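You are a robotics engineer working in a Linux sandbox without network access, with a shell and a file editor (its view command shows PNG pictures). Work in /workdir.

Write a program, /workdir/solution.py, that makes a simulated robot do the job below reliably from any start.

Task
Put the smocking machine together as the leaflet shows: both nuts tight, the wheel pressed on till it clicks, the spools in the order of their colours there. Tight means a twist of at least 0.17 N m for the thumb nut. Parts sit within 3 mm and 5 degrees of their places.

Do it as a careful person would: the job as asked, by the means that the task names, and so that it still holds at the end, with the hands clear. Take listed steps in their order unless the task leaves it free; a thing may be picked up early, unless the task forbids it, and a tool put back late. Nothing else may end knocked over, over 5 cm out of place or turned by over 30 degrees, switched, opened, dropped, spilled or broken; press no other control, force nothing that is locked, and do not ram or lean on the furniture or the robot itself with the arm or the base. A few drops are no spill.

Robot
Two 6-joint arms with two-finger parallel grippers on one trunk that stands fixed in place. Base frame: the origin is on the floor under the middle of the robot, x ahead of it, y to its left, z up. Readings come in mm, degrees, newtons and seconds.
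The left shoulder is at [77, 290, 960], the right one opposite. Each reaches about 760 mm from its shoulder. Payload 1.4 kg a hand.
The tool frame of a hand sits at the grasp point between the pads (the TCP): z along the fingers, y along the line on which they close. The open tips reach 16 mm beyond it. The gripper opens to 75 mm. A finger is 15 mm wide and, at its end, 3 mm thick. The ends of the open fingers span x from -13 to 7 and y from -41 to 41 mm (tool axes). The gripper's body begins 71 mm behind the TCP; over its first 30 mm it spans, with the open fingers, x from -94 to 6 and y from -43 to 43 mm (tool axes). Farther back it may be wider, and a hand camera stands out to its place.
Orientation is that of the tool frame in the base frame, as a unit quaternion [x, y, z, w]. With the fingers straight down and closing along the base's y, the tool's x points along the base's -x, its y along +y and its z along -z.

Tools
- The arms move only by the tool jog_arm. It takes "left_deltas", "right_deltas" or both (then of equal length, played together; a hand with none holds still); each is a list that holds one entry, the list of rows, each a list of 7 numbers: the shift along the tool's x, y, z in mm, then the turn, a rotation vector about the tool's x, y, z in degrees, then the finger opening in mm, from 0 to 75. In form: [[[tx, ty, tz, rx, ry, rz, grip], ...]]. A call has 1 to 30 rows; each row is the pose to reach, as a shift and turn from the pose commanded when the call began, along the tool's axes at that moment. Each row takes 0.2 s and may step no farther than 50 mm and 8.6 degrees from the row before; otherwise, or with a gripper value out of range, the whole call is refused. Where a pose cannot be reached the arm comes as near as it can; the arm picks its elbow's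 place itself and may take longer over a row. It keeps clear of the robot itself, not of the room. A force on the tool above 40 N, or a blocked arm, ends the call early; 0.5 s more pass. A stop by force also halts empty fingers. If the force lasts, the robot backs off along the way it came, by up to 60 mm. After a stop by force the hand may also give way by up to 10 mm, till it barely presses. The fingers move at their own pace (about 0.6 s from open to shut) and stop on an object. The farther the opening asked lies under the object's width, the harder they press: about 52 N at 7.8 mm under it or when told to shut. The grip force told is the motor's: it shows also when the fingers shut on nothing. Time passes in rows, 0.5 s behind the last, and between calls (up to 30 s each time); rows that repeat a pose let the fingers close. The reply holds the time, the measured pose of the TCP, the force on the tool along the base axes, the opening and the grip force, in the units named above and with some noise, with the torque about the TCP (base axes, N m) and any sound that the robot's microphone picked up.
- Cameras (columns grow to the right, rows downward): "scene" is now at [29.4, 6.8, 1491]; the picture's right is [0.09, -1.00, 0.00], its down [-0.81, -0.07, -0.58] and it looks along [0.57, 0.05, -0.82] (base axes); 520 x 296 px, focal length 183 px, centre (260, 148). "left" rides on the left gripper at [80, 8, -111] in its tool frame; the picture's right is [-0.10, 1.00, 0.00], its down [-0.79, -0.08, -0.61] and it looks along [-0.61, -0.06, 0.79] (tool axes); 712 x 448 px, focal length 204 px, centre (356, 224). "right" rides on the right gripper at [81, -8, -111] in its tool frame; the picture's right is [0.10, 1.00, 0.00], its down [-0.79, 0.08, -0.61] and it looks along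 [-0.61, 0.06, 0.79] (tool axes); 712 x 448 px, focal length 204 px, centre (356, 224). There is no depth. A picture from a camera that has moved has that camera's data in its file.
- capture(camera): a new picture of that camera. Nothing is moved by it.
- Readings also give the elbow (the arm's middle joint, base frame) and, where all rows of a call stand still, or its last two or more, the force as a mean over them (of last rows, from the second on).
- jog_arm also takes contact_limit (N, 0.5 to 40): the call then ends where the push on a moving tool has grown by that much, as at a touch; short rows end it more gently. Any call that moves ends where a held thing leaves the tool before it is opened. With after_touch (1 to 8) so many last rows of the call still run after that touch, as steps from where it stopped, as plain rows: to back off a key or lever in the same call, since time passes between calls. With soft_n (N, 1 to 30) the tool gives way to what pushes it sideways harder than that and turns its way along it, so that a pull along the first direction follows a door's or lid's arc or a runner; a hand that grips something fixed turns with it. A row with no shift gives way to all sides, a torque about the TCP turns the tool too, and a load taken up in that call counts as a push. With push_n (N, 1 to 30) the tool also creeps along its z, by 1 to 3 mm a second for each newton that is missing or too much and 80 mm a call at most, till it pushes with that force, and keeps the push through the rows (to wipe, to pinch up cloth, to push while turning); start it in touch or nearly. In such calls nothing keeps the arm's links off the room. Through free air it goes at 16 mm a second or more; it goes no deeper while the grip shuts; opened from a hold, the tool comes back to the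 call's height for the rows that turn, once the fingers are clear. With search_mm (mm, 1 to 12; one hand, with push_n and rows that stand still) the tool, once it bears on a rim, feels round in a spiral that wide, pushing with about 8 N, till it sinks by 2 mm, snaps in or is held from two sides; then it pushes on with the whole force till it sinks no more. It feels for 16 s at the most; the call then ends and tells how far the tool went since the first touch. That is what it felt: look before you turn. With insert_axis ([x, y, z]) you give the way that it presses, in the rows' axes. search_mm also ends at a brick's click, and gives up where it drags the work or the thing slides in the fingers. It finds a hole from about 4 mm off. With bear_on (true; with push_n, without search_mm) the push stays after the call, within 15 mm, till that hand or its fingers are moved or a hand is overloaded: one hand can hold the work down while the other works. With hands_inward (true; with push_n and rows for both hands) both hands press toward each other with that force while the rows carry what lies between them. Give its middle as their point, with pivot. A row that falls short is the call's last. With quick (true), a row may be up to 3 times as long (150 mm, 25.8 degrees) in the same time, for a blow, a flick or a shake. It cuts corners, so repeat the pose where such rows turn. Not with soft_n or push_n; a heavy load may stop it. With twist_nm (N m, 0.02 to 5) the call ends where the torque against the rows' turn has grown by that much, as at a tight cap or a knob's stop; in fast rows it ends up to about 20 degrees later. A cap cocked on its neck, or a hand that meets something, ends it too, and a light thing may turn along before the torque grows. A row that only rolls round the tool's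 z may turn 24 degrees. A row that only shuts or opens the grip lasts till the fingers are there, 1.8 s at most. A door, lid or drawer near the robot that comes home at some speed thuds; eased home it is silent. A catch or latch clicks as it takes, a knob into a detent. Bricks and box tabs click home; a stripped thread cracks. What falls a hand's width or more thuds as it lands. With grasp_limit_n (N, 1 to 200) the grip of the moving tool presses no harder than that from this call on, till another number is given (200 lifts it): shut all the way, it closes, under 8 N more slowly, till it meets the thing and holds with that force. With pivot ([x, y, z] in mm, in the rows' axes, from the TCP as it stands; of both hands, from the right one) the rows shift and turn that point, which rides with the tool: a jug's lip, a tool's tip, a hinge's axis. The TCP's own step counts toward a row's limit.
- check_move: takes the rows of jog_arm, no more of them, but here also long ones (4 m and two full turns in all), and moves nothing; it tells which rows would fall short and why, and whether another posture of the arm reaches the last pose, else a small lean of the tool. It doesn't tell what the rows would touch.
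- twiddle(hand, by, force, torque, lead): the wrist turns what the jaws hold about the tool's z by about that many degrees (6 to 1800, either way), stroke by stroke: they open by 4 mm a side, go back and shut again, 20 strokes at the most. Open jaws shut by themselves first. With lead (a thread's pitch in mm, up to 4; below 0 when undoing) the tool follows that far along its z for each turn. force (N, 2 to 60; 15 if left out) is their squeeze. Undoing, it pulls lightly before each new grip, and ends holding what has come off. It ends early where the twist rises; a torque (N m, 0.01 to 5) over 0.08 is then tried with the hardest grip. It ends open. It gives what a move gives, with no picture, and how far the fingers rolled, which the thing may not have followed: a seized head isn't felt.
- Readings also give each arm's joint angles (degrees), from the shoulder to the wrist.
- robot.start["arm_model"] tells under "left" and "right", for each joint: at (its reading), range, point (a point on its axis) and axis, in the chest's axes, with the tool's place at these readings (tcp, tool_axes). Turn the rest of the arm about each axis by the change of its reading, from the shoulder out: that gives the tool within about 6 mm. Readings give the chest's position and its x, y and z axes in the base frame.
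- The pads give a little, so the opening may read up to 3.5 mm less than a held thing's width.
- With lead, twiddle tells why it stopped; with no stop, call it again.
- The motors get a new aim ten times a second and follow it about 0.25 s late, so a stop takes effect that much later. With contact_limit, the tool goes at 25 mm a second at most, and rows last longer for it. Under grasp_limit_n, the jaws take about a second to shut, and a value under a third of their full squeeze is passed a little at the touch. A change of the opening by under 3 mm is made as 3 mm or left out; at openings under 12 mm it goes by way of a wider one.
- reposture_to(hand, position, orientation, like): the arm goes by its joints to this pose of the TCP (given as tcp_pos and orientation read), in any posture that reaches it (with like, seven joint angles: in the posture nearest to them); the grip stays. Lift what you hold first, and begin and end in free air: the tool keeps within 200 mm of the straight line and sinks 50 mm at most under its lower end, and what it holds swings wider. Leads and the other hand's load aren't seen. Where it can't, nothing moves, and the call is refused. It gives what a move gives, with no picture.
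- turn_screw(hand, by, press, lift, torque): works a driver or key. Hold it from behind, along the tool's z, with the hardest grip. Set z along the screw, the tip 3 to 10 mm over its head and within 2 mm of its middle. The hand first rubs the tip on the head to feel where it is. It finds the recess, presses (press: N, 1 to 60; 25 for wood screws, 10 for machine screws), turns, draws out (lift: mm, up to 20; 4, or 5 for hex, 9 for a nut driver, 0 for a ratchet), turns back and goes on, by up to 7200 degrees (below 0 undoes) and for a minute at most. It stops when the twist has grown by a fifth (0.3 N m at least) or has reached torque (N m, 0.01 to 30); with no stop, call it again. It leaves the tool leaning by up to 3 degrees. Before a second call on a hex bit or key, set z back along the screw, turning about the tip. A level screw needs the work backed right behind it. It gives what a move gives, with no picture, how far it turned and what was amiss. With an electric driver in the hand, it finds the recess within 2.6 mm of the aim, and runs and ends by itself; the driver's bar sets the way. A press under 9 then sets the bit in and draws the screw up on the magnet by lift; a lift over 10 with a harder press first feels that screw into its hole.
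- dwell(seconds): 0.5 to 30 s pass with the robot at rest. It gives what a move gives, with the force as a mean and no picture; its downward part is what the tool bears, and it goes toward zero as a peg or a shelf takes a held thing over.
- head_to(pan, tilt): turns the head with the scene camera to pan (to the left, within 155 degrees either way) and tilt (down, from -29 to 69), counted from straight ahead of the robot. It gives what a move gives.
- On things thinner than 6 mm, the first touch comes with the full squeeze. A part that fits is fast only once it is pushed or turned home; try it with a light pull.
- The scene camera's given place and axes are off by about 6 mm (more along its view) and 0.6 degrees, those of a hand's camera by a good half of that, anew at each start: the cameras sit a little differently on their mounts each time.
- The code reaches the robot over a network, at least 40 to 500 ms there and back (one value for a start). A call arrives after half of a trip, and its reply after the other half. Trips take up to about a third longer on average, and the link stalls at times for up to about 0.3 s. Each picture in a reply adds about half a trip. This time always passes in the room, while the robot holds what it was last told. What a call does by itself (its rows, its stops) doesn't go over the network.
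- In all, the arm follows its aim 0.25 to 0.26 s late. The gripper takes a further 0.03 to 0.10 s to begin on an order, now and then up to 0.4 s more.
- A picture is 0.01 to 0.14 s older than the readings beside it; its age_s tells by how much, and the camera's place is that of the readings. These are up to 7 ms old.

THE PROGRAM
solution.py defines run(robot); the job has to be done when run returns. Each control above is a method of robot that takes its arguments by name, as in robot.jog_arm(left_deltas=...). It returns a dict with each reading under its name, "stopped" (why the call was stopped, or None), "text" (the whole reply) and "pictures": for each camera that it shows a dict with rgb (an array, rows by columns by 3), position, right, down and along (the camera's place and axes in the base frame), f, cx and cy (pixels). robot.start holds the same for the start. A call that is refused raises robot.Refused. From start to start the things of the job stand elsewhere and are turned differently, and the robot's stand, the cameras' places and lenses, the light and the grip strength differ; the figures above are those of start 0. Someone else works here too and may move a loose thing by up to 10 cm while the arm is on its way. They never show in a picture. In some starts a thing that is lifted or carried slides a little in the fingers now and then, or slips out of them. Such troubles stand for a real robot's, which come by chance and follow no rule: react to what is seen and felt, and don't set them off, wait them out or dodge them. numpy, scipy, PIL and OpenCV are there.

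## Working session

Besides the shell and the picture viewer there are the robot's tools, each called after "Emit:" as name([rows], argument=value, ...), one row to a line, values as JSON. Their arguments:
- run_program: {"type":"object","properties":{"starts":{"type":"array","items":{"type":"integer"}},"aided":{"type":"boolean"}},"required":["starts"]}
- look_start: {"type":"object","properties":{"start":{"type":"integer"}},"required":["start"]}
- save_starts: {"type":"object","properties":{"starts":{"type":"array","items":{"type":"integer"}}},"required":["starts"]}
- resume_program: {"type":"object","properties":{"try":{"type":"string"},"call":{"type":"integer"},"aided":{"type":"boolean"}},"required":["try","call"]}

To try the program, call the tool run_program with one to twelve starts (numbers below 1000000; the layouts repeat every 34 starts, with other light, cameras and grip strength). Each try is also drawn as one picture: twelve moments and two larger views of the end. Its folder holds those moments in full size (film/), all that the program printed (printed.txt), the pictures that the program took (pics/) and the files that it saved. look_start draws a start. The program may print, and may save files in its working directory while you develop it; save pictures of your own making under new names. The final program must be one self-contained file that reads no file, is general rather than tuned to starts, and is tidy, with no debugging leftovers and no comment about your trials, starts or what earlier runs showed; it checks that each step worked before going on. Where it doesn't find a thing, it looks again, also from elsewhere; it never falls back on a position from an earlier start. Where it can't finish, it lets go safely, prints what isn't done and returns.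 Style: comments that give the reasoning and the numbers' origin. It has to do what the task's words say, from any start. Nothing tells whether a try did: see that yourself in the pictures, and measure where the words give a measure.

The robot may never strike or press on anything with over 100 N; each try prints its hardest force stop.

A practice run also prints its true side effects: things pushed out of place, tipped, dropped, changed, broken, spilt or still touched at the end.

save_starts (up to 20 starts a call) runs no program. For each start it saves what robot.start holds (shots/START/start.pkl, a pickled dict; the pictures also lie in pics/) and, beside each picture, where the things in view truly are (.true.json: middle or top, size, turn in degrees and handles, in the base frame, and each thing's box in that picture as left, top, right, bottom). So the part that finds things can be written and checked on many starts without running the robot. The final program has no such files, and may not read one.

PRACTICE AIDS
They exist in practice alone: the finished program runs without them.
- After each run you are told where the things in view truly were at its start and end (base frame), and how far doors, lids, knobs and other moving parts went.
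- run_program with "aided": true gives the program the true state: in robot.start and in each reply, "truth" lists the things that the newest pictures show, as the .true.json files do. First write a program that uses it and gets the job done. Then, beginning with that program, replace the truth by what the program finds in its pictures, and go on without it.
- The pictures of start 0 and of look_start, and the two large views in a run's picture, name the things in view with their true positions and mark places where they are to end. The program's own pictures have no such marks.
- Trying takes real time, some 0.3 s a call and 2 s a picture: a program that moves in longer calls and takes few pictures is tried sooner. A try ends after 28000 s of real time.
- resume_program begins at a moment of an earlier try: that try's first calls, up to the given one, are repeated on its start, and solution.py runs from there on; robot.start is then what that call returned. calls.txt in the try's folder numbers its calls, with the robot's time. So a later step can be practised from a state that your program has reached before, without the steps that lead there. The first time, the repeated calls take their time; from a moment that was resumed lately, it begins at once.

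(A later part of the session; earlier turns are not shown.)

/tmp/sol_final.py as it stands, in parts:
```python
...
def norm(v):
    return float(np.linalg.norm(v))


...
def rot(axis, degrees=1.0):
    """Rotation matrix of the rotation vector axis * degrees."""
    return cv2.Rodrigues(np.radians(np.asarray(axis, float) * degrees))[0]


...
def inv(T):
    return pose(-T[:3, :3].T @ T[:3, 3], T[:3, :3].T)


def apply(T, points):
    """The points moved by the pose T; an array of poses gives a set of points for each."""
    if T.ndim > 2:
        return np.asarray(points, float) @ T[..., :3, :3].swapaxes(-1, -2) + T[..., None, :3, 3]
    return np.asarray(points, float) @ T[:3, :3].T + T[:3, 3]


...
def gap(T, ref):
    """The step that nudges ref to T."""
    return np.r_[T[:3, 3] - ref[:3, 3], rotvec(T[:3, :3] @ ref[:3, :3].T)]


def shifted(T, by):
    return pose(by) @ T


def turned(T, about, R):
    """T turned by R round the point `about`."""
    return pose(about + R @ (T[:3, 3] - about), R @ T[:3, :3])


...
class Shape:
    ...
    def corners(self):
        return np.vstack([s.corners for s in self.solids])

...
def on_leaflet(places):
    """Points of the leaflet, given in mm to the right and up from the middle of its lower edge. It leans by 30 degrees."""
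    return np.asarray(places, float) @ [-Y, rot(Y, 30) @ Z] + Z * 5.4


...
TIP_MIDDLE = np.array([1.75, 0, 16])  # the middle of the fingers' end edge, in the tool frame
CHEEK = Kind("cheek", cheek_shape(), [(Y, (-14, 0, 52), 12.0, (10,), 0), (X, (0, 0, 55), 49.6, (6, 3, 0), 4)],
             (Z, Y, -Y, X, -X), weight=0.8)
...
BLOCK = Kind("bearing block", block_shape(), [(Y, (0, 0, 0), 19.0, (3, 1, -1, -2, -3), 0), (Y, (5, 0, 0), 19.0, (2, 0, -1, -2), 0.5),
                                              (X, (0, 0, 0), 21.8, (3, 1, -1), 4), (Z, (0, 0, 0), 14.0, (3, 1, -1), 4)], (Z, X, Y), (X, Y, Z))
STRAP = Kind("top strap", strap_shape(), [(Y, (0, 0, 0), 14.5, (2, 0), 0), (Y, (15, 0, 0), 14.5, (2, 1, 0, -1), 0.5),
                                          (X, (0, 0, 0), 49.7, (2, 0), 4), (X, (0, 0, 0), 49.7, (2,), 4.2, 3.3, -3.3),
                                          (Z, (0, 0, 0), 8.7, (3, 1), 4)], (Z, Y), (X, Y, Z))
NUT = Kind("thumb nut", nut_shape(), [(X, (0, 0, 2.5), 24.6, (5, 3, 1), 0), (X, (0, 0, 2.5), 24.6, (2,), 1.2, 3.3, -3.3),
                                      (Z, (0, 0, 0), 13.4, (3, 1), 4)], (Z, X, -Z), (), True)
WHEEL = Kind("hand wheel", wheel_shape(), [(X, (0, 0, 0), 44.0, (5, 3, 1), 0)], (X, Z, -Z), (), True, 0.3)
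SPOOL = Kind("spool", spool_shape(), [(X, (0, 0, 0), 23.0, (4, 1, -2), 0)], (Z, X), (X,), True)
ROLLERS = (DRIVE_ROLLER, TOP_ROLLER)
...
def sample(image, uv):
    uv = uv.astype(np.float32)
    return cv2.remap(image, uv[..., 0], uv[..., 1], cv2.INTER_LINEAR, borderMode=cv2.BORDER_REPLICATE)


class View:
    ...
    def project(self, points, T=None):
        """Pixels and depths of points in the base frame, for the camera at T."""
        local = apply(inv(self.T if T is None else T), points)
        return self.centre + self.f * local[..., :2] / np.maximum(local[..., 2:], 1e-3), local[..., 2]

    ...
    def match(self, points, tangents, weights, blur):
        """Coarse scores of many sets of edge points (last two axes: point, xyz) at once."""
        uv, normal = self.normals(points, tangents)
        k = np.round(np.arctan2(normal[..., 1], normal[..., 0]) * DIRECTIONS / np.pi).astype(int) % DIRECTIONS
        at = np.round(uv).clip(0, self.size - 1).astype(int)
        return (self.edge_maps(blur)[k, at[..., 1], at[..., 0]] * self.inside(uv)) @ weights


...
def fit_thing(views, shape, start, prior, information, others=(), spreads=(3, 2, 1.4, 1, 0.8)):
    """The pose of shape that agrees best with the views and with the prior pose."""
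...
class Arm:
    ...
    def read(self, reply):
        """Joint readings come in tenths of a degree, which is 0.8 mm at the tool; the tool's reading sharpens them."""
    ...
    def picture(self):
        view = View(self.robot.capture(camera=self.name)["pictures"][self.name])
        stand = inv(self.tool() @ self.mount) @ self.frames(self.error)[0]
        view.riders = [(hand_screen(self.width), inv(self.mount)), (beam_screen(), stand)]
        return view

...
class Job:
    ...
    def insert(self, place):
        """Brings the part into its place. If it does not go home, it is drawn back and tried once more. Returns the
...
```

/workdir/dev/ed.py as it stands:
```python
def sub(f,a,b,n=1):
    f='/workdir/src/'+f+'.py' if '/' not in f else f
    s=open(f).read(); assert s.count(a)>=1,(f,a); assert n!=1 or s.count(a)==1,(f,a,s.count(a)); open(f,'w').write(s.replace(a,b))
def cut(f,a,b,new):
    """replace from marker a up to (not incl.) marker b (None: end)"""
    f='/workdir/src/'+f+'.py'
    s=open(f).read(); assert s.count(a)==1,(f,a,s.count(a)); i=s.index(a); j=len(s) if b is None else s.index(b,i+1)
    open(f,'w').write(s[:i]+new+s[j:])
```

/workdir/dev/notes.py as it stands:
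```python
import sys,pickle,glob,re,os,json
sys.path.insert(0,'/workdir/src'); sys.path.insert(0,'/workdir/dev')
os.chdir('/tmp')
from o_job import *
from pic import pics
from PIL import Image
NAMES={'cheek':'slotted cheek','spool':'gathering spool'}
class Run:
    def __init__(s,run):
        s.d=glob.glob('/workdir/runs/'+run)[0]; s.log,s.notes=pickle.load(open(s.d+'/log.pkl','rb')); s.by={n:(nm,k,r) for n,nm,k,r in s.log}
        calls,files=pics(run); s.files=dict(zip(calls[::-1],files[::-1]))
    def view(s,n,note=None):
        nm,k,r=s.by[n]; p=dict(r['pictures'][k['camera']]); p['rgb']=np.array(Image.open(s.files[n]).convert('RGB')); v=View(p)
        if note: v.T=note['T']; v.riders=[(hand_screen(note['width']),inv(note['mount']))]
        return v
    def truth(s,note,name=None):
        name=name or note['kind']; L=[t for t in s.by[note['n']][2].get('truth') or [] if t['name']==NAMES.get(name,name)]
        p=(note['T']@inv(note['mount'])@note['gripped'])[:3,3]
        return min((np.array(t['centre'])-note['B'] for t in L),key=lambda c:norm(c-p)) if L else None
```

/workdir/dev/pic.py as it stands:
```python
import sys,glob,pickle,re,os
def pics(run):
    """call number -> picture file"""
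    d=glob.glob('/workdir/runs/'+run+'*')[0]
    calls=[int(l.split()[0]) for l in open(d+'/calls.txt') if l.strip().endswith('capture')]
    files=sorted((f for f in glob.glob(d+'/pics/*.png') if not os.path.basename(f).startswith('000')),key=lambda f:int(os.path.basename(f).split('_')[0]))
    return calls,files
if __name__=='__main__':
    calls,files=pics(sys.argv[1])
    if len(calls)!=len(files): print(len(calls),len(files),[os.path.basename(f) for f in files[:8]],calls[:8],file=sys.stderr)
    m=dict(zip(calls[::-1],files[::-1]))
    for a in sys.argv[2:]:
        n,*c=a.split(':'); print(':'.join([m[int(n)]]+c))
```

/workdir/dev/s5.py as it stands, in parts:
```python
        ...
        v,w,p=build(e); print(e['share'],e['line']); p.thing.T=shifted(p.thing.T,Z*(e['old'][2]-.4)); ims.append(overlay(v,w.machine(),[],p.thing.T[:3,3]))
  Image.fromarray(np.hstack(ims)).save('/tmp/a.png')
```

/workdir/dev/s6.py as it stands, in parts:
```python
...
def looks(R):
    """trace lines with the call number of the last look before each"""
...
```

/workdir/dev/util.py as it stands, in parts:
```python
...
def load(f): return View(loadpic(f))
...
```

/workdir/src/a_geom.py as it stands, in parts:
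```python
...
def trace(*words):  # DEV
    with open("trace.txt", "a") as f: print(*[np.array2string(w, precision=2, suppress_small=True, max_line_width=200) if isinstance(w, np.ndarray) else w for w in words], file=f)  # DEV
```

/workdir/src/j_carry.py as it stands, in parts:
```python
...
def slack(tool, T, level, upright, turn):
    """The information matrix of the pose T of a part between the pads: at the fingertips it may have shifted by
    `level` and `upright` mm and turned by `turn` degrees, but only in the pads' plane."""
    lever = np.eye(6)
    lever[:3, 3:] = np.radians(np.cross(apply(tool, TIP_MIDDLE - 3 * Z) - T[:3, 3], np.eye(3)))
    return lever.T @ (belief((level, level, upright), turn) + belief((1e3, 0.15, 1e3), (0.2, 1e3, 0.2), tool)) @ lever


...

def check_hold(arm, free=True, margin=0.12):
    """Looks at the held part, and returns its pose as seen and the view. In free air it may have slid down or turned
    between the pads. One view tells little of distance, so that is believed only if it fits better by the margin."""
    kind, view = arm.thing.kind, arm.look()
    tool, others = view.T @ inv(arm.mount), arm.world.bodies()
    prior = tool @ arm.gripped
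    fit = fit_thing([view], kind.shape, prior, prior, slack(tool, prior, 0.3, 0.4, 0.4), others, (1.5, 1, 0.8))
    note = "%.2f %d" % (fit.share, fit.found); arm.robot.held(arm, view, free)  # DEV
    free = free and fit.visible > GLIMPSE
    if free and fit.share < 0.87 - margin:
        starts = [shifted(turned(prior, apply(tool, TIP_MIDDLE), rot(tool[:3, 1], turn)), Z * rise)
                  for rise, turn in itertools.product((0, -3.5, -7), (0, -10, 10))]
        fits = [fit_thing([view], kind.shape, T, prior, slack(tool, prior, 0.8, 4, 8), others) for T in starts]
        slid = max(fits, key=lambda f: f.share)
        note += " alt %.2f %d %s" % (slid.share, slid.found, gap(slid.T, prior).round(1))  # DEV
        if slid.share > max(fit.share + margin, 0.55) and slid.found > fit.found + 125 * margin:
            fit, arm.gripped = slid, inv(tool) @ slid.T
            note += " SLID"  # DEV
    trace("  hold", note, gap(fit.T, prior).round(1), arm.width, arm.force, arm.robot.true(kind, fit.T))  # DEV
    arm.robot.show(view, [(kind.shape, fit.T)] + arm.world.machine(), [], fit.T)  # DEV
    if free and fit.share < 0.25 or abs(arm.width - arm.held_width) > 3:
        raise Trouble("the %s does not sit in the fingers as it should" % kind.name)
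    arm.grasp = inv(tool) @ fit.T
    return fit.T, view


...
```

```bash
cd /workdir; export OMP_NUM_THREADS=1; cat > dev/h1.py <<'E'
from notes import *
K={k.name:k for k in (CHEEK,BLOCK,STRAP,NUT,WHEEL,SPOOL,*ROLLERS)}
tot=0
for d in sorted(glob.glob('/workdir/runs/03[2-9]_*')):
    try: log,notes=pickle.load(open(d+'/log.pkl','rb'))
    except Exception as e: continue
    R=Run.__new__(Run); R.by={n:(nm,k,r) for n,nm,k,r in log}
    last=None
    for nt in notes:
        if nt.get('B') is None: continue
        t=R.truth(nt)
        if t is None: continue
        tot+=1
        k=K[nt['kind']]; P=nt['T']@inv(nt['mount'])@nt['gripped']; c=apply(P,(k.corners.min(0)+k.corners.max(0))/2)
        e=t-c
        if norm(e)>3.5 and (last is None or norm(e-last)>2.5):
            tool=nt['T']@inv(nt['mount'])
            print(d[-12:],nt['n'],nt['kind'],nt['free'],e.round(1),'tool z',tool[:3,2].round(2),'w',nt['width'])
        last=e
print(tot)
E
python dev/h1.py
```

```text
033_start205 406 thumb nut True [-4.4  0.   4.8] tool z [-0.01 -0.24 -0.97] w 22.9
033_start205 409 thumb nut True [-3.1  5.8  0.5] tool z [ 0.33 -0.58 -0.74] w 22.9
033_start206 704 hand wheel False [ 0.5 -4.1 -0.2] tool z [ 0.13  0.65 -0.75] w 42.8
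033_start236 196 bearing block True [ 0.  -0.8 -6.3] tool z [ 0.5  -0.01 -0.87] w 18.0
034_start238 377 top roller True [-1.1  0.9  5.5] tool z [ 0.16 -0.22 -0.96] w 24.8
034_start244 435 thumb nut True [-2.6  5.7 -5.3] tool z [ 0.18 -0.31 -0.93] w 23.3
034_start244 633 hand wheel False [-0.2 -3.  -2.3] tool z [ 0.01  0.32 -0.95] w 42.9
034_start248 813 top roller False [-1.5  2.8  7.5] tool z [ 0.09  0.25 -0.97] w 25.2
034_start261 159 drive roller True [ 0.4  0.9 -4.2] tool z [ 0.14  0.49 -0.86] w 24.6
034_start263 383 top strap True [ 3.  -0.3  1.9] tool z [ 0.57  0.06 -0.82] w 13.8
034_start268 722 thumb nut False [1.7 1.3 4.4] tool z [ 0.28  0.34 -0.9 ] w 22.8
035_start286 59 cheek True [-2.3  0.1 -3. ] tool z [ 0.35 -0.   -0.94] w 11.2
035_start294 77 cheek True [ -1.3  -0.5 -14.8] tool z [ 0.18 -0.   -0.98] w 11.0
035_start294 91 cheek True [ -9.1  -0.2 -16.9] tool z [ 0.21  0.   -0.98] w 11.0
035_start294 101 cheek True [-13.5   0.1 -15.5] tool z [ 0.12  0.02 -0.99] w 11.0
035_start294 109 cheek True [-18.5  -1.3 -15.2] tool z [ 0.08  0.06 -1.  ] w 11.0
035_start294 122 cheek True [-14.7   1.  -14.2] tool z [ 0.07  0.09 -0.99] w 11.0
035_start300 255 top roller True [ 0.4 -0.7 -3.9] tool z [ 0.17  0.17 -0.97] w 25.0
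035_start300 350 top strap True [ 0.7 -0.7  4.1] tool z [ 0.81 -0.01 -0.58] w 13.8
4001
```

```bash
cd /workdir; export OMP_NUM_THREADS=1; python - <<'E'
import sys; sys.path.insert(0,'dev')
from ed import *
sub('j_carry', '''def check_hold(arm, free=True, margin=0.12):''', '''def fit_slid(view, kind, tool, prior, others):
    """The best fit of a part that has turned between the pads, or slid down. That is by a few millimetres as a rule,
    so it is looked for lower, down to where the fingertips would lose it, only while nothing fits well."""
    tips, fits = apply(tool, TIP_MIDDLE), []
    for drop in np.arange(0, max(apply(prior, kind.corners)[:, 2].max() - tips[2], 8), 3.5):
        if drop > 8 and max(fit.share for fit in fits) > 0.65:
            break
        likely = shifted(prior, -Z * drop * (drop > 8))
        for turn in (0, -10, 10):
            start = shifted(turned(prior, tips, rot(tool[:3, 1], turn)), -Z * drop)
            fits.append(fit_thing([view], kind.shape, start, likely, slack(tool, likely, 0.8, 4, 8), others))
    return max(fits, key=lambda fit: fit.share)


def check_hold(arm, free=True, margin=0.12):''')
cut('j_carry', '''        starts = [shifted(turned(prior, apply(tool, TIP_MIDDLE)''', '''        note += " alt''', '''        slid = fit_slid(view, kind, tool, prior, others)
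''')
E
sed -n '/def fit_slid/,/def push/p' src/j_carry.py
cat > dev/h2.py <<'E'
from notes import *
import time
K={k.name:k for k in (CHEEK,BLOCK,STRAP,NUT,WHEEL,SPOOL,*ROLLERS)}
for g in sys.argv[1:]:
  for d in sorted(glob.glob('/workdir/runs/'+g)):
    name=os.path.basename(d); R=Run(name); cnt=0
    tr=open(d+'/trace.txt').read()
    low={int(m.group(3)) for m in re.finditer(r'hold ([\d.]+) \d+ alt ([\d.]+) .*#(\d+)',tr) if float(m.group(2))<=0.655}
    for nt in R.notes:
        if nt['n'] not in low: continue
        t=R.truth(nt); k=K[nt['kind']]; v=R.view(nt['n'],nt); tool=nt['T']@inv(nt['mount']); prior=tool@nt['gripped']
        others=[(BASE_SHAPE,nt['base'])] if 'BASE_SHAPE' in globals() else []
        others+=[(K[a].shape,T) for a,T,_ in nt['things']]
        fit=fit_thing([v],k.shape,prior,prior,slack(tool,prior,0.3,0.4,0.4),others,(1.5,1,0.8))
        t0=time.time(); s=fit_slid(v,k,tool,prior,others); dt=time.time()-t0
        ok=s.share>max(fit.share+0.12,0.55) and s.found>fit.found+15; ok2=s.share>max(fit.share+0.04,0.55) and s.found>fit.found+5
        mid=(k.corners.min(0)+k.corners.max(0))/2; cnt+=1
        if ok2 and t is not None and (norm(gap(s.T,prior)[:3])>5 or norm(t-apply(prior,mid))>5): print(name,nt['n'],k.name,'%.2f %d -> %.2f %d'%(fit.share,fit.found,s.share,s.found),ok,gap(s.T,prior).round(1),'err',(t-apply(s.T,mid)).round(1),'%.1fs'%dt,flush=True)
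    print(name,cnt,flush=True)
E
grep -n "^BASE\|^def base\|self.base\b" src/*.py | head; timeout 500 python dev/h2.py '035_*'
```

```text
def fit_slid(view, kind, tool, prior, others):
    """The best fit of a part that has turned between the pads, or slid down. That is by a few millimetres as a rule,
    so it is looked for lower, down to where the fingertips would lose it, only while nothing fits well."""
    tips, fits = apply(tool, TIP_MIDDLE), []
    for drop in np.arange(0, max(apply(prior, kind.corners)[:, 2].max() - tips[2], 8), 3.5):
        if drop > 8 and max(fit.share for fit in fits) > 0.65:
            break
        likely = shifted(prior, -Z * drop * (drop > 8))
        for turn in (0, -10, 10):
            start = shifted(turned(prior, tips, rot(tool[:3, 1], turn)), -Z * drop)
            fits.append(fit_thing([view], kind.shape, start, likely, slack(tool, likely, 0.8, 4, 8), others))
    return max(fits, key=lambda fit: fit.share)


def check_hold(arm, free=True, margin=0.12):
    """Looks at the held part, and returns its pose as seen and the view. In free air it may have slid down or turned
    between the pads. One view tells little of distance, so that is believed only if it fits better by the margin."""
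    kind, view = arm.thing.kind, arm.look()
    tool, others = view.T @ inv(arm.mount), arm.world.bodies()
    prior = tool @ arm.gripped
    fit = fit_thing([view], kind.shape, prior, prior, slack(tool, prior, 0.3, 0.4, 0.4), others, (1.5, 1, 0.8))
    note = "%.2f %d" % (fit.share, fit.found); arm.robot.held(arm, view, free)  # DEV
    free = free and fit.visible > GLIMPSE
    if free and fit.share < 0.87 - margin:
        slid = fit_slid(view, kind, tool, prior, others)
        note += " alt %.2f %d %s" % (slid.share, slid.found, gap(slid.T, prior).round(1))  # DEV
        if slid.share > max(fit.share + margin, 0.55) and slid.found > fit.found + 125 * margin:
            fit, arm.gripped = slid, inv(tool) @ slid.T
            note += " SLID"  # DEV
    trace("  hold", note, gap(fit.T, prior).round(1), arm.width, arm.force, arm.robot.true(kind, fit.T))  # DEV
    arm.robot.show(view, [(kind.shape, fit.T)] + arm.world.machine(), [], fit.T)  # DEV
    if free and fit.share < 0.25 or abs(arm.width - arm.held_width) > 3:
        raise Trouble("the %s does not sit in the fingers as it should" % kind.name)
    arm.grasp = inv(tool) @ fit.T
    return fit.T, view


def push(arm, T, foot, force, radius=0.0, way=-Z):
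src/d_parts.py:40:def base_shape():
src/d_parts.py:244:        self.board, self.base = (board_shape(), np.eye(4)), (base_shape(), np.eye(4))
src/d_parts.py:251:        return [self.base] + [t.body for t in self.things if t.fitted and not t.held]
src/d_parts.py:257:                thing.T = T @ inv(self.base[1]) @ thing.T
src/d_parts.py:258:        self.base = self.base[0], T
src/d_parts.py:268:        return [self.board, self.base] + self.scenery + [t.body for t in self.things if not (t.held or t.lost or t is but)]
src/d_parts.py:275:        return [(s, T) for shape, T in (self.board, self.base) for s in shape.solids if np.ptp(s.corners, axis=0)[:2].min() > 45]
035_start277 0
035_start279 8
035_start281 2
035_start283 673 spool 0.58 148 -> 0.67 154 False [  0.2  -0.3 -12.3  -2.5   0.1   0.1] err [ 0.5  2.2 12.1] 0.4s
035_start283 1
035_start286 2
035_start288 0
035_start292 3
035_start294 77 cheek 0.44 144 -> 0.61 208 True [  3.3   0.  -14.1   0.1  -3.2   0.1] err [-2.3 -0.5 -0.7] 1.4s
035_start294 79 cheek 0.43 143 -> 0.66 243 True [ -3.3   0.4 -14.5   0.5   2.    0.1] err [ 0.5 -0.4 -0.6] 0.4s
035_start294 91 cheek 0.37 123 -> 0.65 275 True [-19.2   0.2 -15.    0.1  16.6   0.2] err [-2.1 -0.3 -0.6] 0.6s
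035_start294 96 cheek 0.39 129 -> 0.65 277 True [-21.6   0.4 -14.3   0.2  19.2   0.6] err [-3.2 -0.2 -1.6] 1.3s
035_start294 101 cheek 0.34 112 -> 0.60 267 True [-29.2   0.8 -12.4   0.6  24.8   0.8] err [-1.8 -0.4  1.7] 1.3s
035_start294 8
035_start296 4
035_start297 0
035_start300 7
035_start301 1
```

```bash
cd /workdir; export OMP_NUM_THREADS=1; python - <<'E'
import sys; sys.path.insert(0,'dev')
from ed import *
cut('j_carry', '''def fit_slid(view''', '''def check_hold(arm''', '''def fit_slid(view, kind, tool, prior, others):
    """The best fit of a part that has turned between the pads, or slid down. That is by a few millimetres as a rule;
    lower poses, down to where the fingertips would lose it, count only if they account for more of the picture."""
    tips = apply(tool, TIP_MIDDLE)

    def fits(drop, likely):
        starts = [shifted(turned(prior, tips, rot(tool[:3, 1], turn)), -Z * drop) for turn in (0, -10, 10)]
        return [fit_thing([view], kind.shape, start, likely, slack(tool, likely, 0.8, 4, 8), others) for start in starts]

    near = max((fit for drop in (0, 3.5, 7) for fit in fits(drop, prior)), key=lambda fit: fit.share)
    drops = np.arange(10.5, apply(prior, kind.corners)[:, 2].max() - tips[2], 3.5) if near.share < 0.65 else ()
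    far = [fit for drop in drops for fit in fits(drop, shifted(prior, -Z * drop)) if fit.found > 1.1 * near.found]
    return max([near] + far, key=lambda fit: fit.share)


''')
E
sed -i "s/others=\[(BASE_SHAPE,nt\['base'\])\] if 'BASE_SHAPE' in globals() else \[\]/others=[(BS,nt['base'])]/; s/^for g in sys.argv/BS=base_shape()\nfor g in sys.argv/" dev/h2.py
(timeout 550 python dev/h2.py '033_*' > /tmp/h2a.txt 2>&1 &); timeout 550 python dev/h2.py '034_*' '035_start294' '035_start283'; cat /tmp/h2a.txt
```

```text
034_start238 18
034_start242 144 cheek 0.59 231 -> 0.64 247 False [-4.   0.2 -3.1  0.3  4.2  0.2] err [-0.6 -0.6 -0.3] 1.3s
034_start242 152 cheek 0.59 225 -> 0.63 251 False [-4.1  0.2 -3.   0.3  4.   0.2] err [ 0.3 -0.3  0.3] 1.2s
034_start242 167 cheek 0.49 189 -> 0.55 216 False [-4.4  0.2 -3.1  0.3  4.6  0.3] err [-0.2 -0.8  0.4] 1.4s
034_start242 33
034_start244 1
034_start246 8
034_start248 13
034_start253 9
034_start255 4
034_start257 2
034_start261 19
034_start263 9
034_start264 12
034_start268 15
035_start294 77 cheek 0.44 144 -> 0.61 208 True [  3.3   0.  -14.1   0.1  -3.2   0.1] err [-2.3 -0.5 -0.7] 1.4s
035_start294 79 cheek 0.43 143 -> 0.65 228 True [ -3.3   0.4 -14.5   0.4   2.1   0.1] err [ 0.6 -0.5 -0.6] 1.3s
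035_start294 91 cheek 0.37 123 -> 0.68 267 True [-21.8   0.3 -15.3   0.2  18.8   0.2] err [-1.  -0.3  0.1] 1.3s
035_start294 96 cheek 0.39 129 -> 0.63 251 True [-25.5   0.7 -16.2   0.4  21.4   0.6] err [-0.8 -0.4  0.8] 1.4s
035_start294 101 cheek 0.34 112 -> 0.60 267 True [-29.2   0.8 -12.4   0.6  24.8   0.8] err [-1.8 -0.4  1.7] 1.3s
035_start294 8
035_start283 1
033_start205 22
033_start206 6
033_start207 6
033_start214 5
033_start216 4
033_start217 7
033_start219 3
033_start221 1
033_start222 11
033_start225 8
033_start230 1
033_start236 196 bearing block 0.45 98 -> 0.66 141 True [ 0.5 -0.1 -5.9  0.   7.2 -0.1] err [-0.5 -0.6 -0.4] 0.2s
033_start236 9
```

```bash
cd /workdir; for d in runs/035_*; do echo "$d $(grep END $d/trace.txt | cut -c1-150)"; grep -E "TROUBLE|AGAIN|TRIM" $d/trace.txt | cut -c1-140; done | grep -v "left cheek stopped"; cat /tmp/m1.txt | tail -3
```

```text
runs/035_start277 END clock 2053 calls 773 real 3512 cpu 283
TROUBLE left top strap the top strap is not where it was 250 562.5
TRIM top roller [ 0.   -1.69  0.    0.    0.    0.  ] 717
TRIM hand wheel [ 0.   -1.67  0.    0.    0.    0.  ] 739
runs/035_start279 END clock 2070 calls 814 real 3826 cpu 329
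TRIM top roller [ 0.   -3.13  0.    0.    0.    0.  ] 575
TRIM hand wheel [ 0.   -3.25  0.    0.    0.    0.  ] 604
TRIM top roller [0. 2. 0. 0. 0. 0.] 641
runs/035_start281 END clock 2145 calls 793 real 3693 cpu 290
AGAIN drive roller stopped in row 8 (right hand): the held thing left the tool; the commanded pose is now the measured one 109
TROUBLE drive roller stopped in row 8 (right hand): the held thing left the tool; the commanded pose is now the measured one 109 273.1
runs/035_start283 END clock 2104 calls 792 real 3658 cpu 292
runs/035_start286 END clock 2596 calls 928 real 4385 cpu 349
TRIM top roller [ 0.   -1.63  0.    0.    0.    0.  ] 703
TRIM hand wheel [ 0.   -3.63  0.    0.    0.    0.  ] 737
runs/035_start288 END clock 2064 calls 822 real 3362 cpu 305
TRIM hand wheel [ 0.   -3.96  0.    0.    0.    0.  ] 586
TROUBLE spool 2 from the left the spool is not where it was 652 1645.2
runs/035_start292 END clock 2150 calls 815 real 4281 cpu 338
TRIM hand wheel [ 0.   -3.16  0.    0.    0.    0.  ] 638
runs/035_start294 END clock 485 calls 130 real 1508 cpu 267
AGAIN left cheek the left hand does not get to its place 89
runs/035_start296 END clock 2529 calls 914 real 4571 cpu 381
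TRIM drive roller [0.   1.99 0.   0.   0.   0.  ] 136
TROUBLE top roller the right hand does not get to its place 254 613.9
TROUBLE right top strap things have moved about the top strap 299 721.2
TRIM top roller [ 0.   -1.71  0.    0.    0.    0.  ] 716
runs/035_start297 END clock 2520 calls 893 real 4409 cpu 402
TROUBLE left bearing block the bearing block is not where it was 213 556.7
TROUBLE left top strap the fingers did not get hold of the top strap 354 896.7
runs/035_start300 END clock 2305 calls 870 real 4160 cpu 444
AGAIN left top strap the top strap has slid too far in the fingers 343
TROUBLE left top strap the left top strap does not sit right 377 896.9
runs/035_start301 END clock 1936 calls 776 real 3502 cpu 292
AGAIN left thumb nut the thumb nut does not go in 446
```

```bash
cd /workdir; ls runs/035_start277/film | head -30; cat src/h_leaflet.py; grep -h -i "leaflet\|colour" runs/035_start2{77,79,81}/trace.txt | cut -c1-250 | head -12
```

```text
00_0s.png
01_53s.png
02_126s.png
03_218s.png
04_307s.png
05_479s.png
06_664s.png
07_984s.png
08_1157s.png
09_1433s.png
10_1680s.png
11_2053s.png
from g_arm import *
# ----------------------------------------------------------------------------
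# The leaflet
# ----------------------------------------------------------------------------

LEAFLET = leaflet_shape()
DRAWN_THREADS = np.linspace((-63.7, 43.3), (-8.1, 25.5), 5)  # the spools in its drawing of the finished machine


def find_leaflet(view):
    """The leaflet's pose from a picture that shows all of it somewhere behind the board, or None."""
    poses = np.array([pose((x, y, TABLE), rot(Z, yaw)) for yaw in range(-36, 37, 3) for x in range(140, 380, 5) for y in range(-350, 300, 5)])
    points, tangents = LEAFLET.rows[::6, :3], LEAFLET.rows[::6, 3:6]
    scores = np.concatenate([view.match(apply(T, points), tangents @ T[:, :3, :3].swapaxes(1, 2), LEAFLET.rows[::6, 6], 1.5)
                             for T in np.array_split(poses, 50)])
    fits = [fit_thing([view], LEAFLET, poses[k], poses[k], belief((10, 10, 2), (0.5, 0.5, 3)), spreads=(2, 1.4, 1, 0.8))
            for k in distinct(scores, poses[:, :3, 3], 12, 4)]
    fit = max(fits, key=lambda f: f.found)
    trace("leaflet", fit.T[:3, 3], rotvec(fit.T), "%.2f" % fit.share)  # DEV
    return fit.T if fit.share > 0.5 else None


def drawn_colours(view, T):
    """The threads' colours in the drawing on the leaflet at T, from the left and against its paper, or None if the
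    view does not show them."""
    fit = fit_thing([view], LEAFLET, T, T, belief(2, 0.5), spreads=(2, 1.4, 1, 0.8))
    spread = np.mgrid[-2:2.1:0.5, -2:2.1:0.5].reshape(2, -1).T
    dabs = [apply(fit.T, on_leaflet(places)) for places in [spread * 3 + (-70, 70)] + list(spread + DRAWN_THREADS[:, None])]
    trace("drawing", "%.2f" % fit.share, gap(fit.T, T), sharpness(view, np.vstack(dabs)).min(), view.hidden(np.vstack(dabs), []).any())  # DEV
    if fit.share < 0.45 or sharpness(view, np.vstack(dabs)).min() < 0.45 or view.hidden(np.vstack(dabs), []).any():
        return None
    paper, *threads = [np.median(shade(view, points), axis=0) for points in dabs]
    return np.array(threads) - paper


def match_colours(drawn, seen):
    """For each drawn colour the number of the seen one that it is. Print and thread differ in shade, so each set
    is first centred and scaled by itself, in brightness (which counts least) and two colour differences."""
    def standard(colours):
        x = np.array(colours) @ [[0.3, 1, 0.5], [0.5, -1, 0.5], [0.2, 0, -1]]
        x = np.tanh((x - np.median(x, axis=0)) / [0.6, 0.25, 0.25])
        return (x - x.mean(0)) / x.std(0) * [0.3, 1, 1]

    drawn, seen = standard(drawn), standard(seen)
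    trace("colours", np.sort([((drawn - seen[list(o)]) ** 2).sum() for o in itertools.permutations(range(5))])[:3])  # DEV
    return min(itertools.permutations(range(len(seen))), key=lambda order: ((drawn - seen[list(order)]) ** 2).sum())
leaflet [213.76 -47.64 740.76] [-0.12  0.07  4.43] 0.85
colours [0.16 2.03 2.99]
colours [0.16 2.03 2.99]
colours [0.16 2.03 2.99]
colours [0.16 2.03 2.99]
colours [0.16 2.03 2.99]
colours [0.54 2.04 3.73]
leaflet [ 191.46 -111.52  743.13] [-0.29 -0.13  3.71] 0.76
colours [0.14 1.84 3.73]
colours [0.14 1.84 3.73]
colours [0.14 1.84 3.73]
colours [0.14 1.84 3.73]
```

View /workdir/runs/035_start277/film.png

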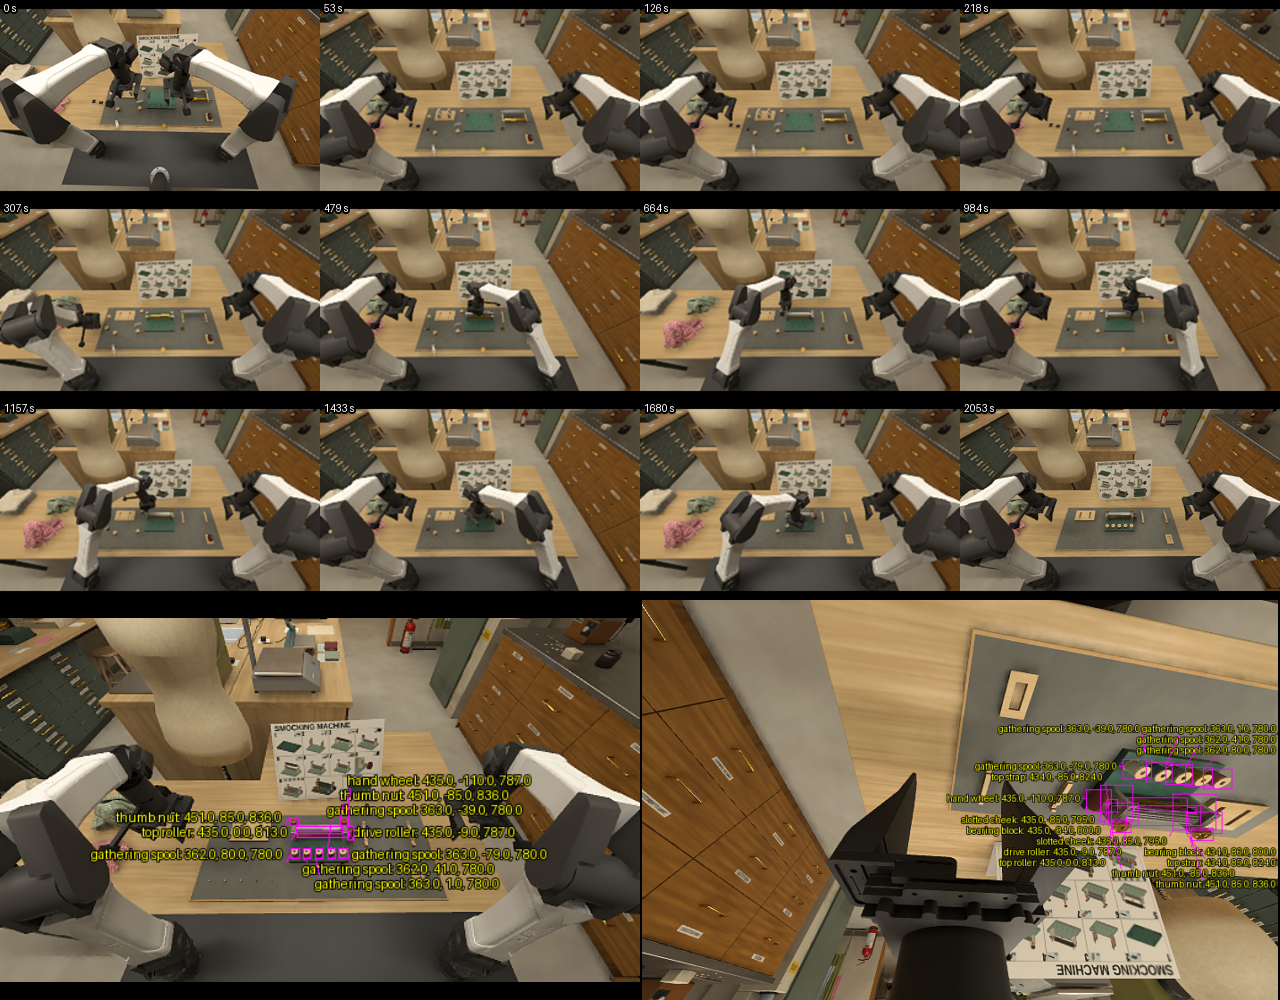

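```bash
cd /workdir; export OMP_NUM_THREADS=1; cat > dev/endpic.py <<'E'
"""last close views of the finished machine + the leaflet's drawing, for each run"""
from notes import *
rows=[]
for d in sorted(glob.glob('/workdir/runs/'+sys.argv[1])):
    R=Run(os.path.basename(d)); looks=pickle.load(open(d+'/looks.pkl','rb'))
    best=None
    for L in looks[-8:]:
        if not L['located']: continue
        v=R.view(L['n']); v.T=L['T']
        eye=v.T[:3,3]; sc=-eye[0]+0.3*abs(eye[1])*-1
        if best is None or sc>best[0]: best=(sc,v,L)
    _,v,L=best
    # virtual view from the robot's side, on a plane through the spools' fronts
    us,vs=np.meshgrid(np.linspace(135,-135,405),np.linspace(75,-95,255))
    P=np.stack([vs,us,np.full_like(us,785)],-1)
    im=sample(v.rgb,v.project(apply(L['base'],P.reshape(-1,3)))[0].reshape(*us.shape,2))
    im=np.ascontiguousarray((255*(im/255.)**0.8).astype(np.uint8)[...,::-1]); cv2.putText(im,d.split('start')[-1],(3,14),0,.5,(0,255,255),1); rows.append(im)
while len(rows)%3: rows.append(rows[0]*0)
cv2.imwrite('/tmp/a.png',np.vstack([np.hstack(rows[k:k+3]) for k in range(0,len(rows),3)]))
E
python dev/endpic.py '035_*'; ls *.png | head -30; ls /tmp/*.png | head
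```

```text
/tmp/a.png
/tmp/a1.png
/tmp/a2.png
/tmp/b.png
/tmp/c.png
/tmp/k.pngls: cannot access '*.png': No such file or directory
```

View /tmp/a.png

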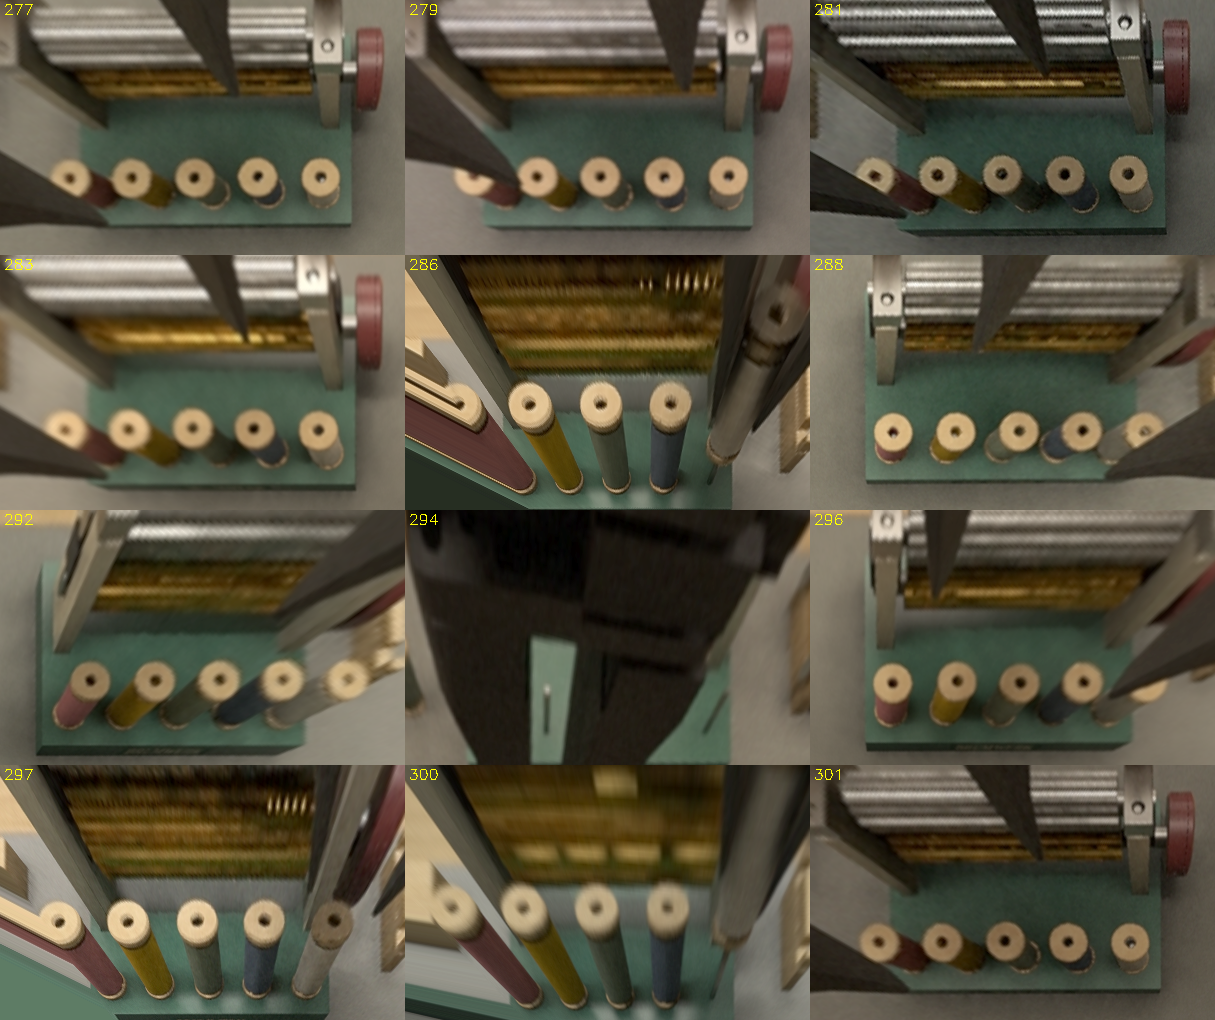

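```bash
cd /workdir; export OMP_NUM_THREADS=1; cat > dev/leafpic.py <<'E'
from notes import *
d=glob.glob('/workdir/runs/'+sys.argv[1])[0]
R=Run(os.path.basename(d)); looks=pickle.load(open(d+'/looks.pkl','rb'))
c=[]
for L in looks:
    if not L['located'] or not L['scenery']: continue
    T=L['scenery'][0]; mid=apply(T,on_leaflet(np.array([[-35.,40]])))[0]; e=L['T'][:3,3]
    loc=apply(inv(L['T']),mid)
    if loc[2]>30 and abs(loc[0]/loc[2])<1.4 and abs(loc[1]/loc[2])<0.85: c.append((loc[2],L))
c.sort(key=lambda x:x[0]); ims=[]
for _,L in c[:60:15]:
    v=R.view(L['n']); v.T=L['T']; T=L['scenery'][0]
    us,vs=np.meshgrid(np.linspace(-150,150,600),np.linspace(210,0,420))
    im=sample(v.rgb,v.project(apply(T,on_leaflet(np.c_[us.ravel(),vs.ravel()])))[0].reshape(*us.shape,2)); ims.append(im[...,::-1])
cv2.imwrite('/tmp/a.png',np.vstack([np.hstack(ims[:2]),np.hstack(ims[2:4])]))
E
python dev/leafpic.py 035_start296
```

```text
(no output)
```

View /tmp/a.png

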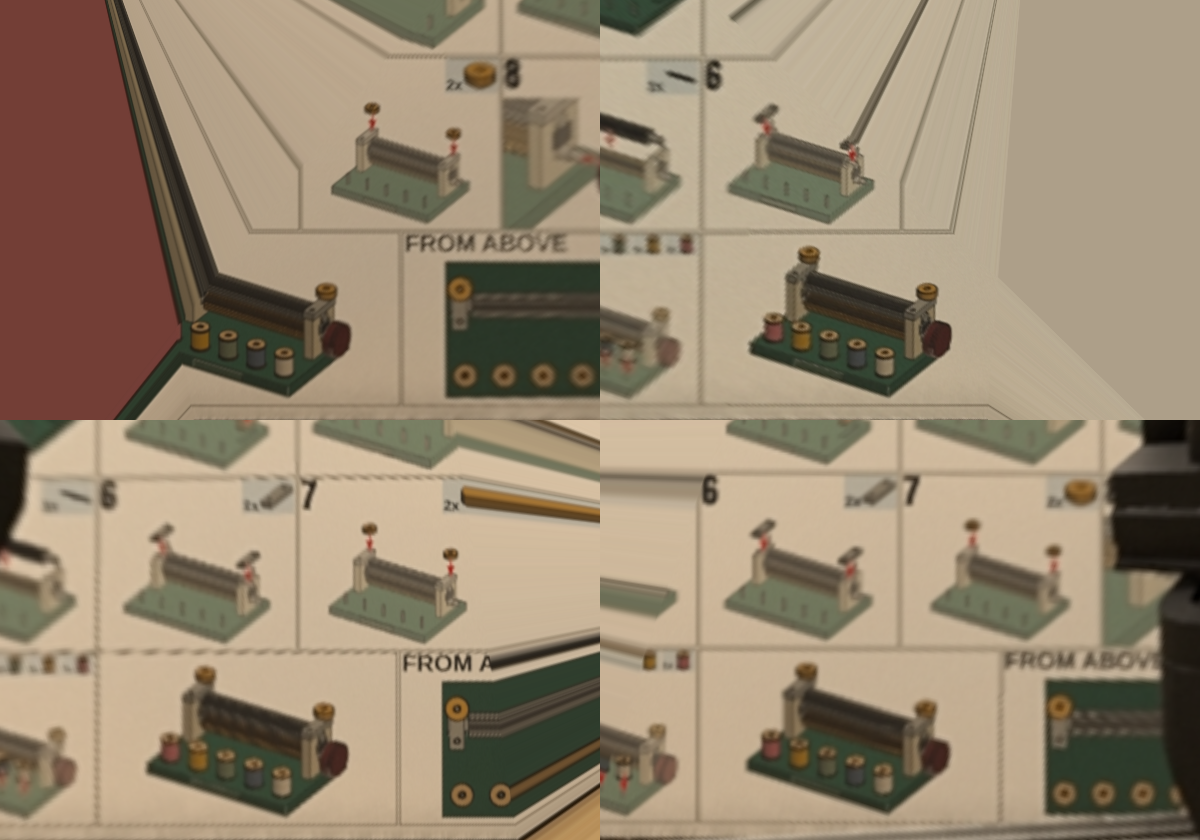

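```bash
cd /workdir; python - <<'E'
import glob,re
for d in sorted(glob.glob('runs/035_*')):
    L=open(d+'/trace.txt').read().split('\n'); cur=[]; light=0; h=None
    for l in L:
        if l.startswith('strokes'): cur=[]; light=0; head=l
        m=re.match(r"  stroke (\{.*\}) ([\d.]+) (-?[\d.]+) ([\d.]+) (-?\d+)",l)
        if m:
            if 'twist' in m.group(1): cur.append('%s/%s'%(m.group(2),m.group(3)))
            else: light+=1
        if l.startswith('nut '): h=l
        if l.startswith('DONE') and 'nut' in l: print(d[-3:],head[8:26],'light',light,' '.join(cur),'|',h[h.find('T('):])
E
grep -h "stop stopped" runs/035_start277/trace.txt | head -3 | cut -c1-260; grep -h "!!" runs/035_*/trace.txt | grep -v "None stopped" | sed 's/!! call [0-9]* //' | sort | uniq -c
```

```text
277 right 15 -1.0 100  light 15 0/0.12 1/-0.13 1/-0.12 | T(-0.1 0.2 -0.1) yaw 48 tilt 0
277 left 20 -1.0 45 -9 light 15 0/0.19 1/-0.09 1/-0.13 | T(0.1 0.6 -0.0) yaw 81 tilt 0
279 right 15 -1.0 95 - light 14 0/0.07 0/0.11 0/0.24 1/-0.10 1/-0.09 | T(-0.2 0.4 -0.1) yaw -112 tilt 0
279 right 30 -1.0 95 - light 15 0/0.08 0/0.14 0/0.10 0/0.09 1/-0.10 1/-0.15 | T(0.1 0.5 0.1) yaw 134 tilt 0
281 right 25 -1.0 95 - light 14 0/0.05 0/0.07 0/0.13 0/0.13 1/-0.14 1/-0.15 | T(0.3 0.3 0.1) yaw -108 tilt 0
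281 left 20 -1.0 45 -9 light 15 0/0.12 1/-0.12 1/-0.08 | T(-0.1 0.4 -0.4) yaw -130 tilt 0
283 right 30 -1.0 90 - light 14 0/0.08 0/0.10 0/0.12 0/0.14 0/0.08 1/-0.13 1/-0.15 | T(0.0 -0.0 0.2) yaw -13 tilt 0
283 left 20 -1.0 40 -1 light 14 0/0.10 0/0.07 0/0.13 1/-0.10 1/-0.11 | T(0.0 0.3 0.4) yaw 23 tilt 0
286 right 35 -1.0 80 - light 15 0/0.14 0/0.16 0/0.14 0/0.10 1/-0.17 1/-0.26 | T(-0.5 -0.3 0.2) yaw 176 tilt 0
286 left 40 -1.0 20 -8 light 20 0/0.11 0/0.13 1/0.05 1/-0.12 | T(-0.2 0.3 -0.1) yaw 96 tilt 0
288 right 15 -1.0 120  light 13 0/0.11 0/0.08 0/0.09 0/0.07 0/0.23 1/-0.14 1/-0.11 | T(0.0 -0.5 0.3) yaw 76 tilt 0
288 left 15 -1.0 40 -1 light 15 0/0.16 1/-0.10 1/-0.12 | T(-0.3 -0.1 0.1) yaw 3 tilt 0
292 right 50 -1.0 70 - light 20 0/0.09 0/0.10 1/-0.16 1/-0.15 | T(0.4 0.3 0.2) yaw -80 tilt 0
292 left 45 -1.0 25 -7 light 21 0/0.10 0/0.12 1/-0.12 1/-0.17 | T(-0.0 0.1 0.2) yaw 170 tilt 0
296 right 45 -1.0 80 - light 21 0/0.08 0/0.27 1/-0.17 1/-0.31 | T(0.1 2.0 0.1) yaw 98 tilt 0
296 left 35 -1.0 45 -8 light 17 0/0.14 1/-0.17 1/-0.14 | T(-0.7 -1.1 -0.1) yaw -160 tilt 0
297 right 45 -1.0 70 - light 23 1/-0.16 1/-0.13 | T(-0.5 -0.0 0.1) yaw -45 tilt 0
297 left 50 -1.0 30 -7 light 20 0/0.12 0/0.14 1/-0.09 1/-0.14 | T(-0.0 0.5 -0.1) yaw 3 tilt 0
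300 right 25 -1.0 85 - light 13 0/0.13 0/0.09 0/0.11 0/0.07 0/0.21 1/-0.08 1/-0.18 | T(-0.1 -0.5 0.5) yaw 83 tilt 0
300 right 40 -1.0 80 - light 21 0/0.10 0/0.09 0/0.25 1/-0.09 1/-0.14 | T(-0.5 -0.1 0.2) yaw 83 tilt 0
301 right 15 -1.0 110  light 14 0/0.03 0/0.12 0/0.19 1/-0.13 1/-0.14 | T(-0.5 0.1 -0.1) yaw -89 tilt 0
301 left 20 -1.0 35 -1 light 13 0/0.11 0/0.12 0/0.13 0/0.12 0/0.18 1/-0.11 1/-0.15 | T(-0.3 0.6 0.3) yaw -43 tilt 0
  stop stopped in row 6 (right hand): the torque grew by the amount asked; the commanded pose is now the measured one [ 0.    0.06 -0.13]
  stop stopped in row 5 (right hand): the torque grew by the amount asked; the commanded pose is now the measured one [ 0.01  0.   -0.12]
  stop stopped in row 5 (left hand): the torque grew by the amount asked; the commanded pose is now the measured one [ 0.    0.01 -0.09]
     11 snap None
      1 thud None
      1 thud, thud None
```

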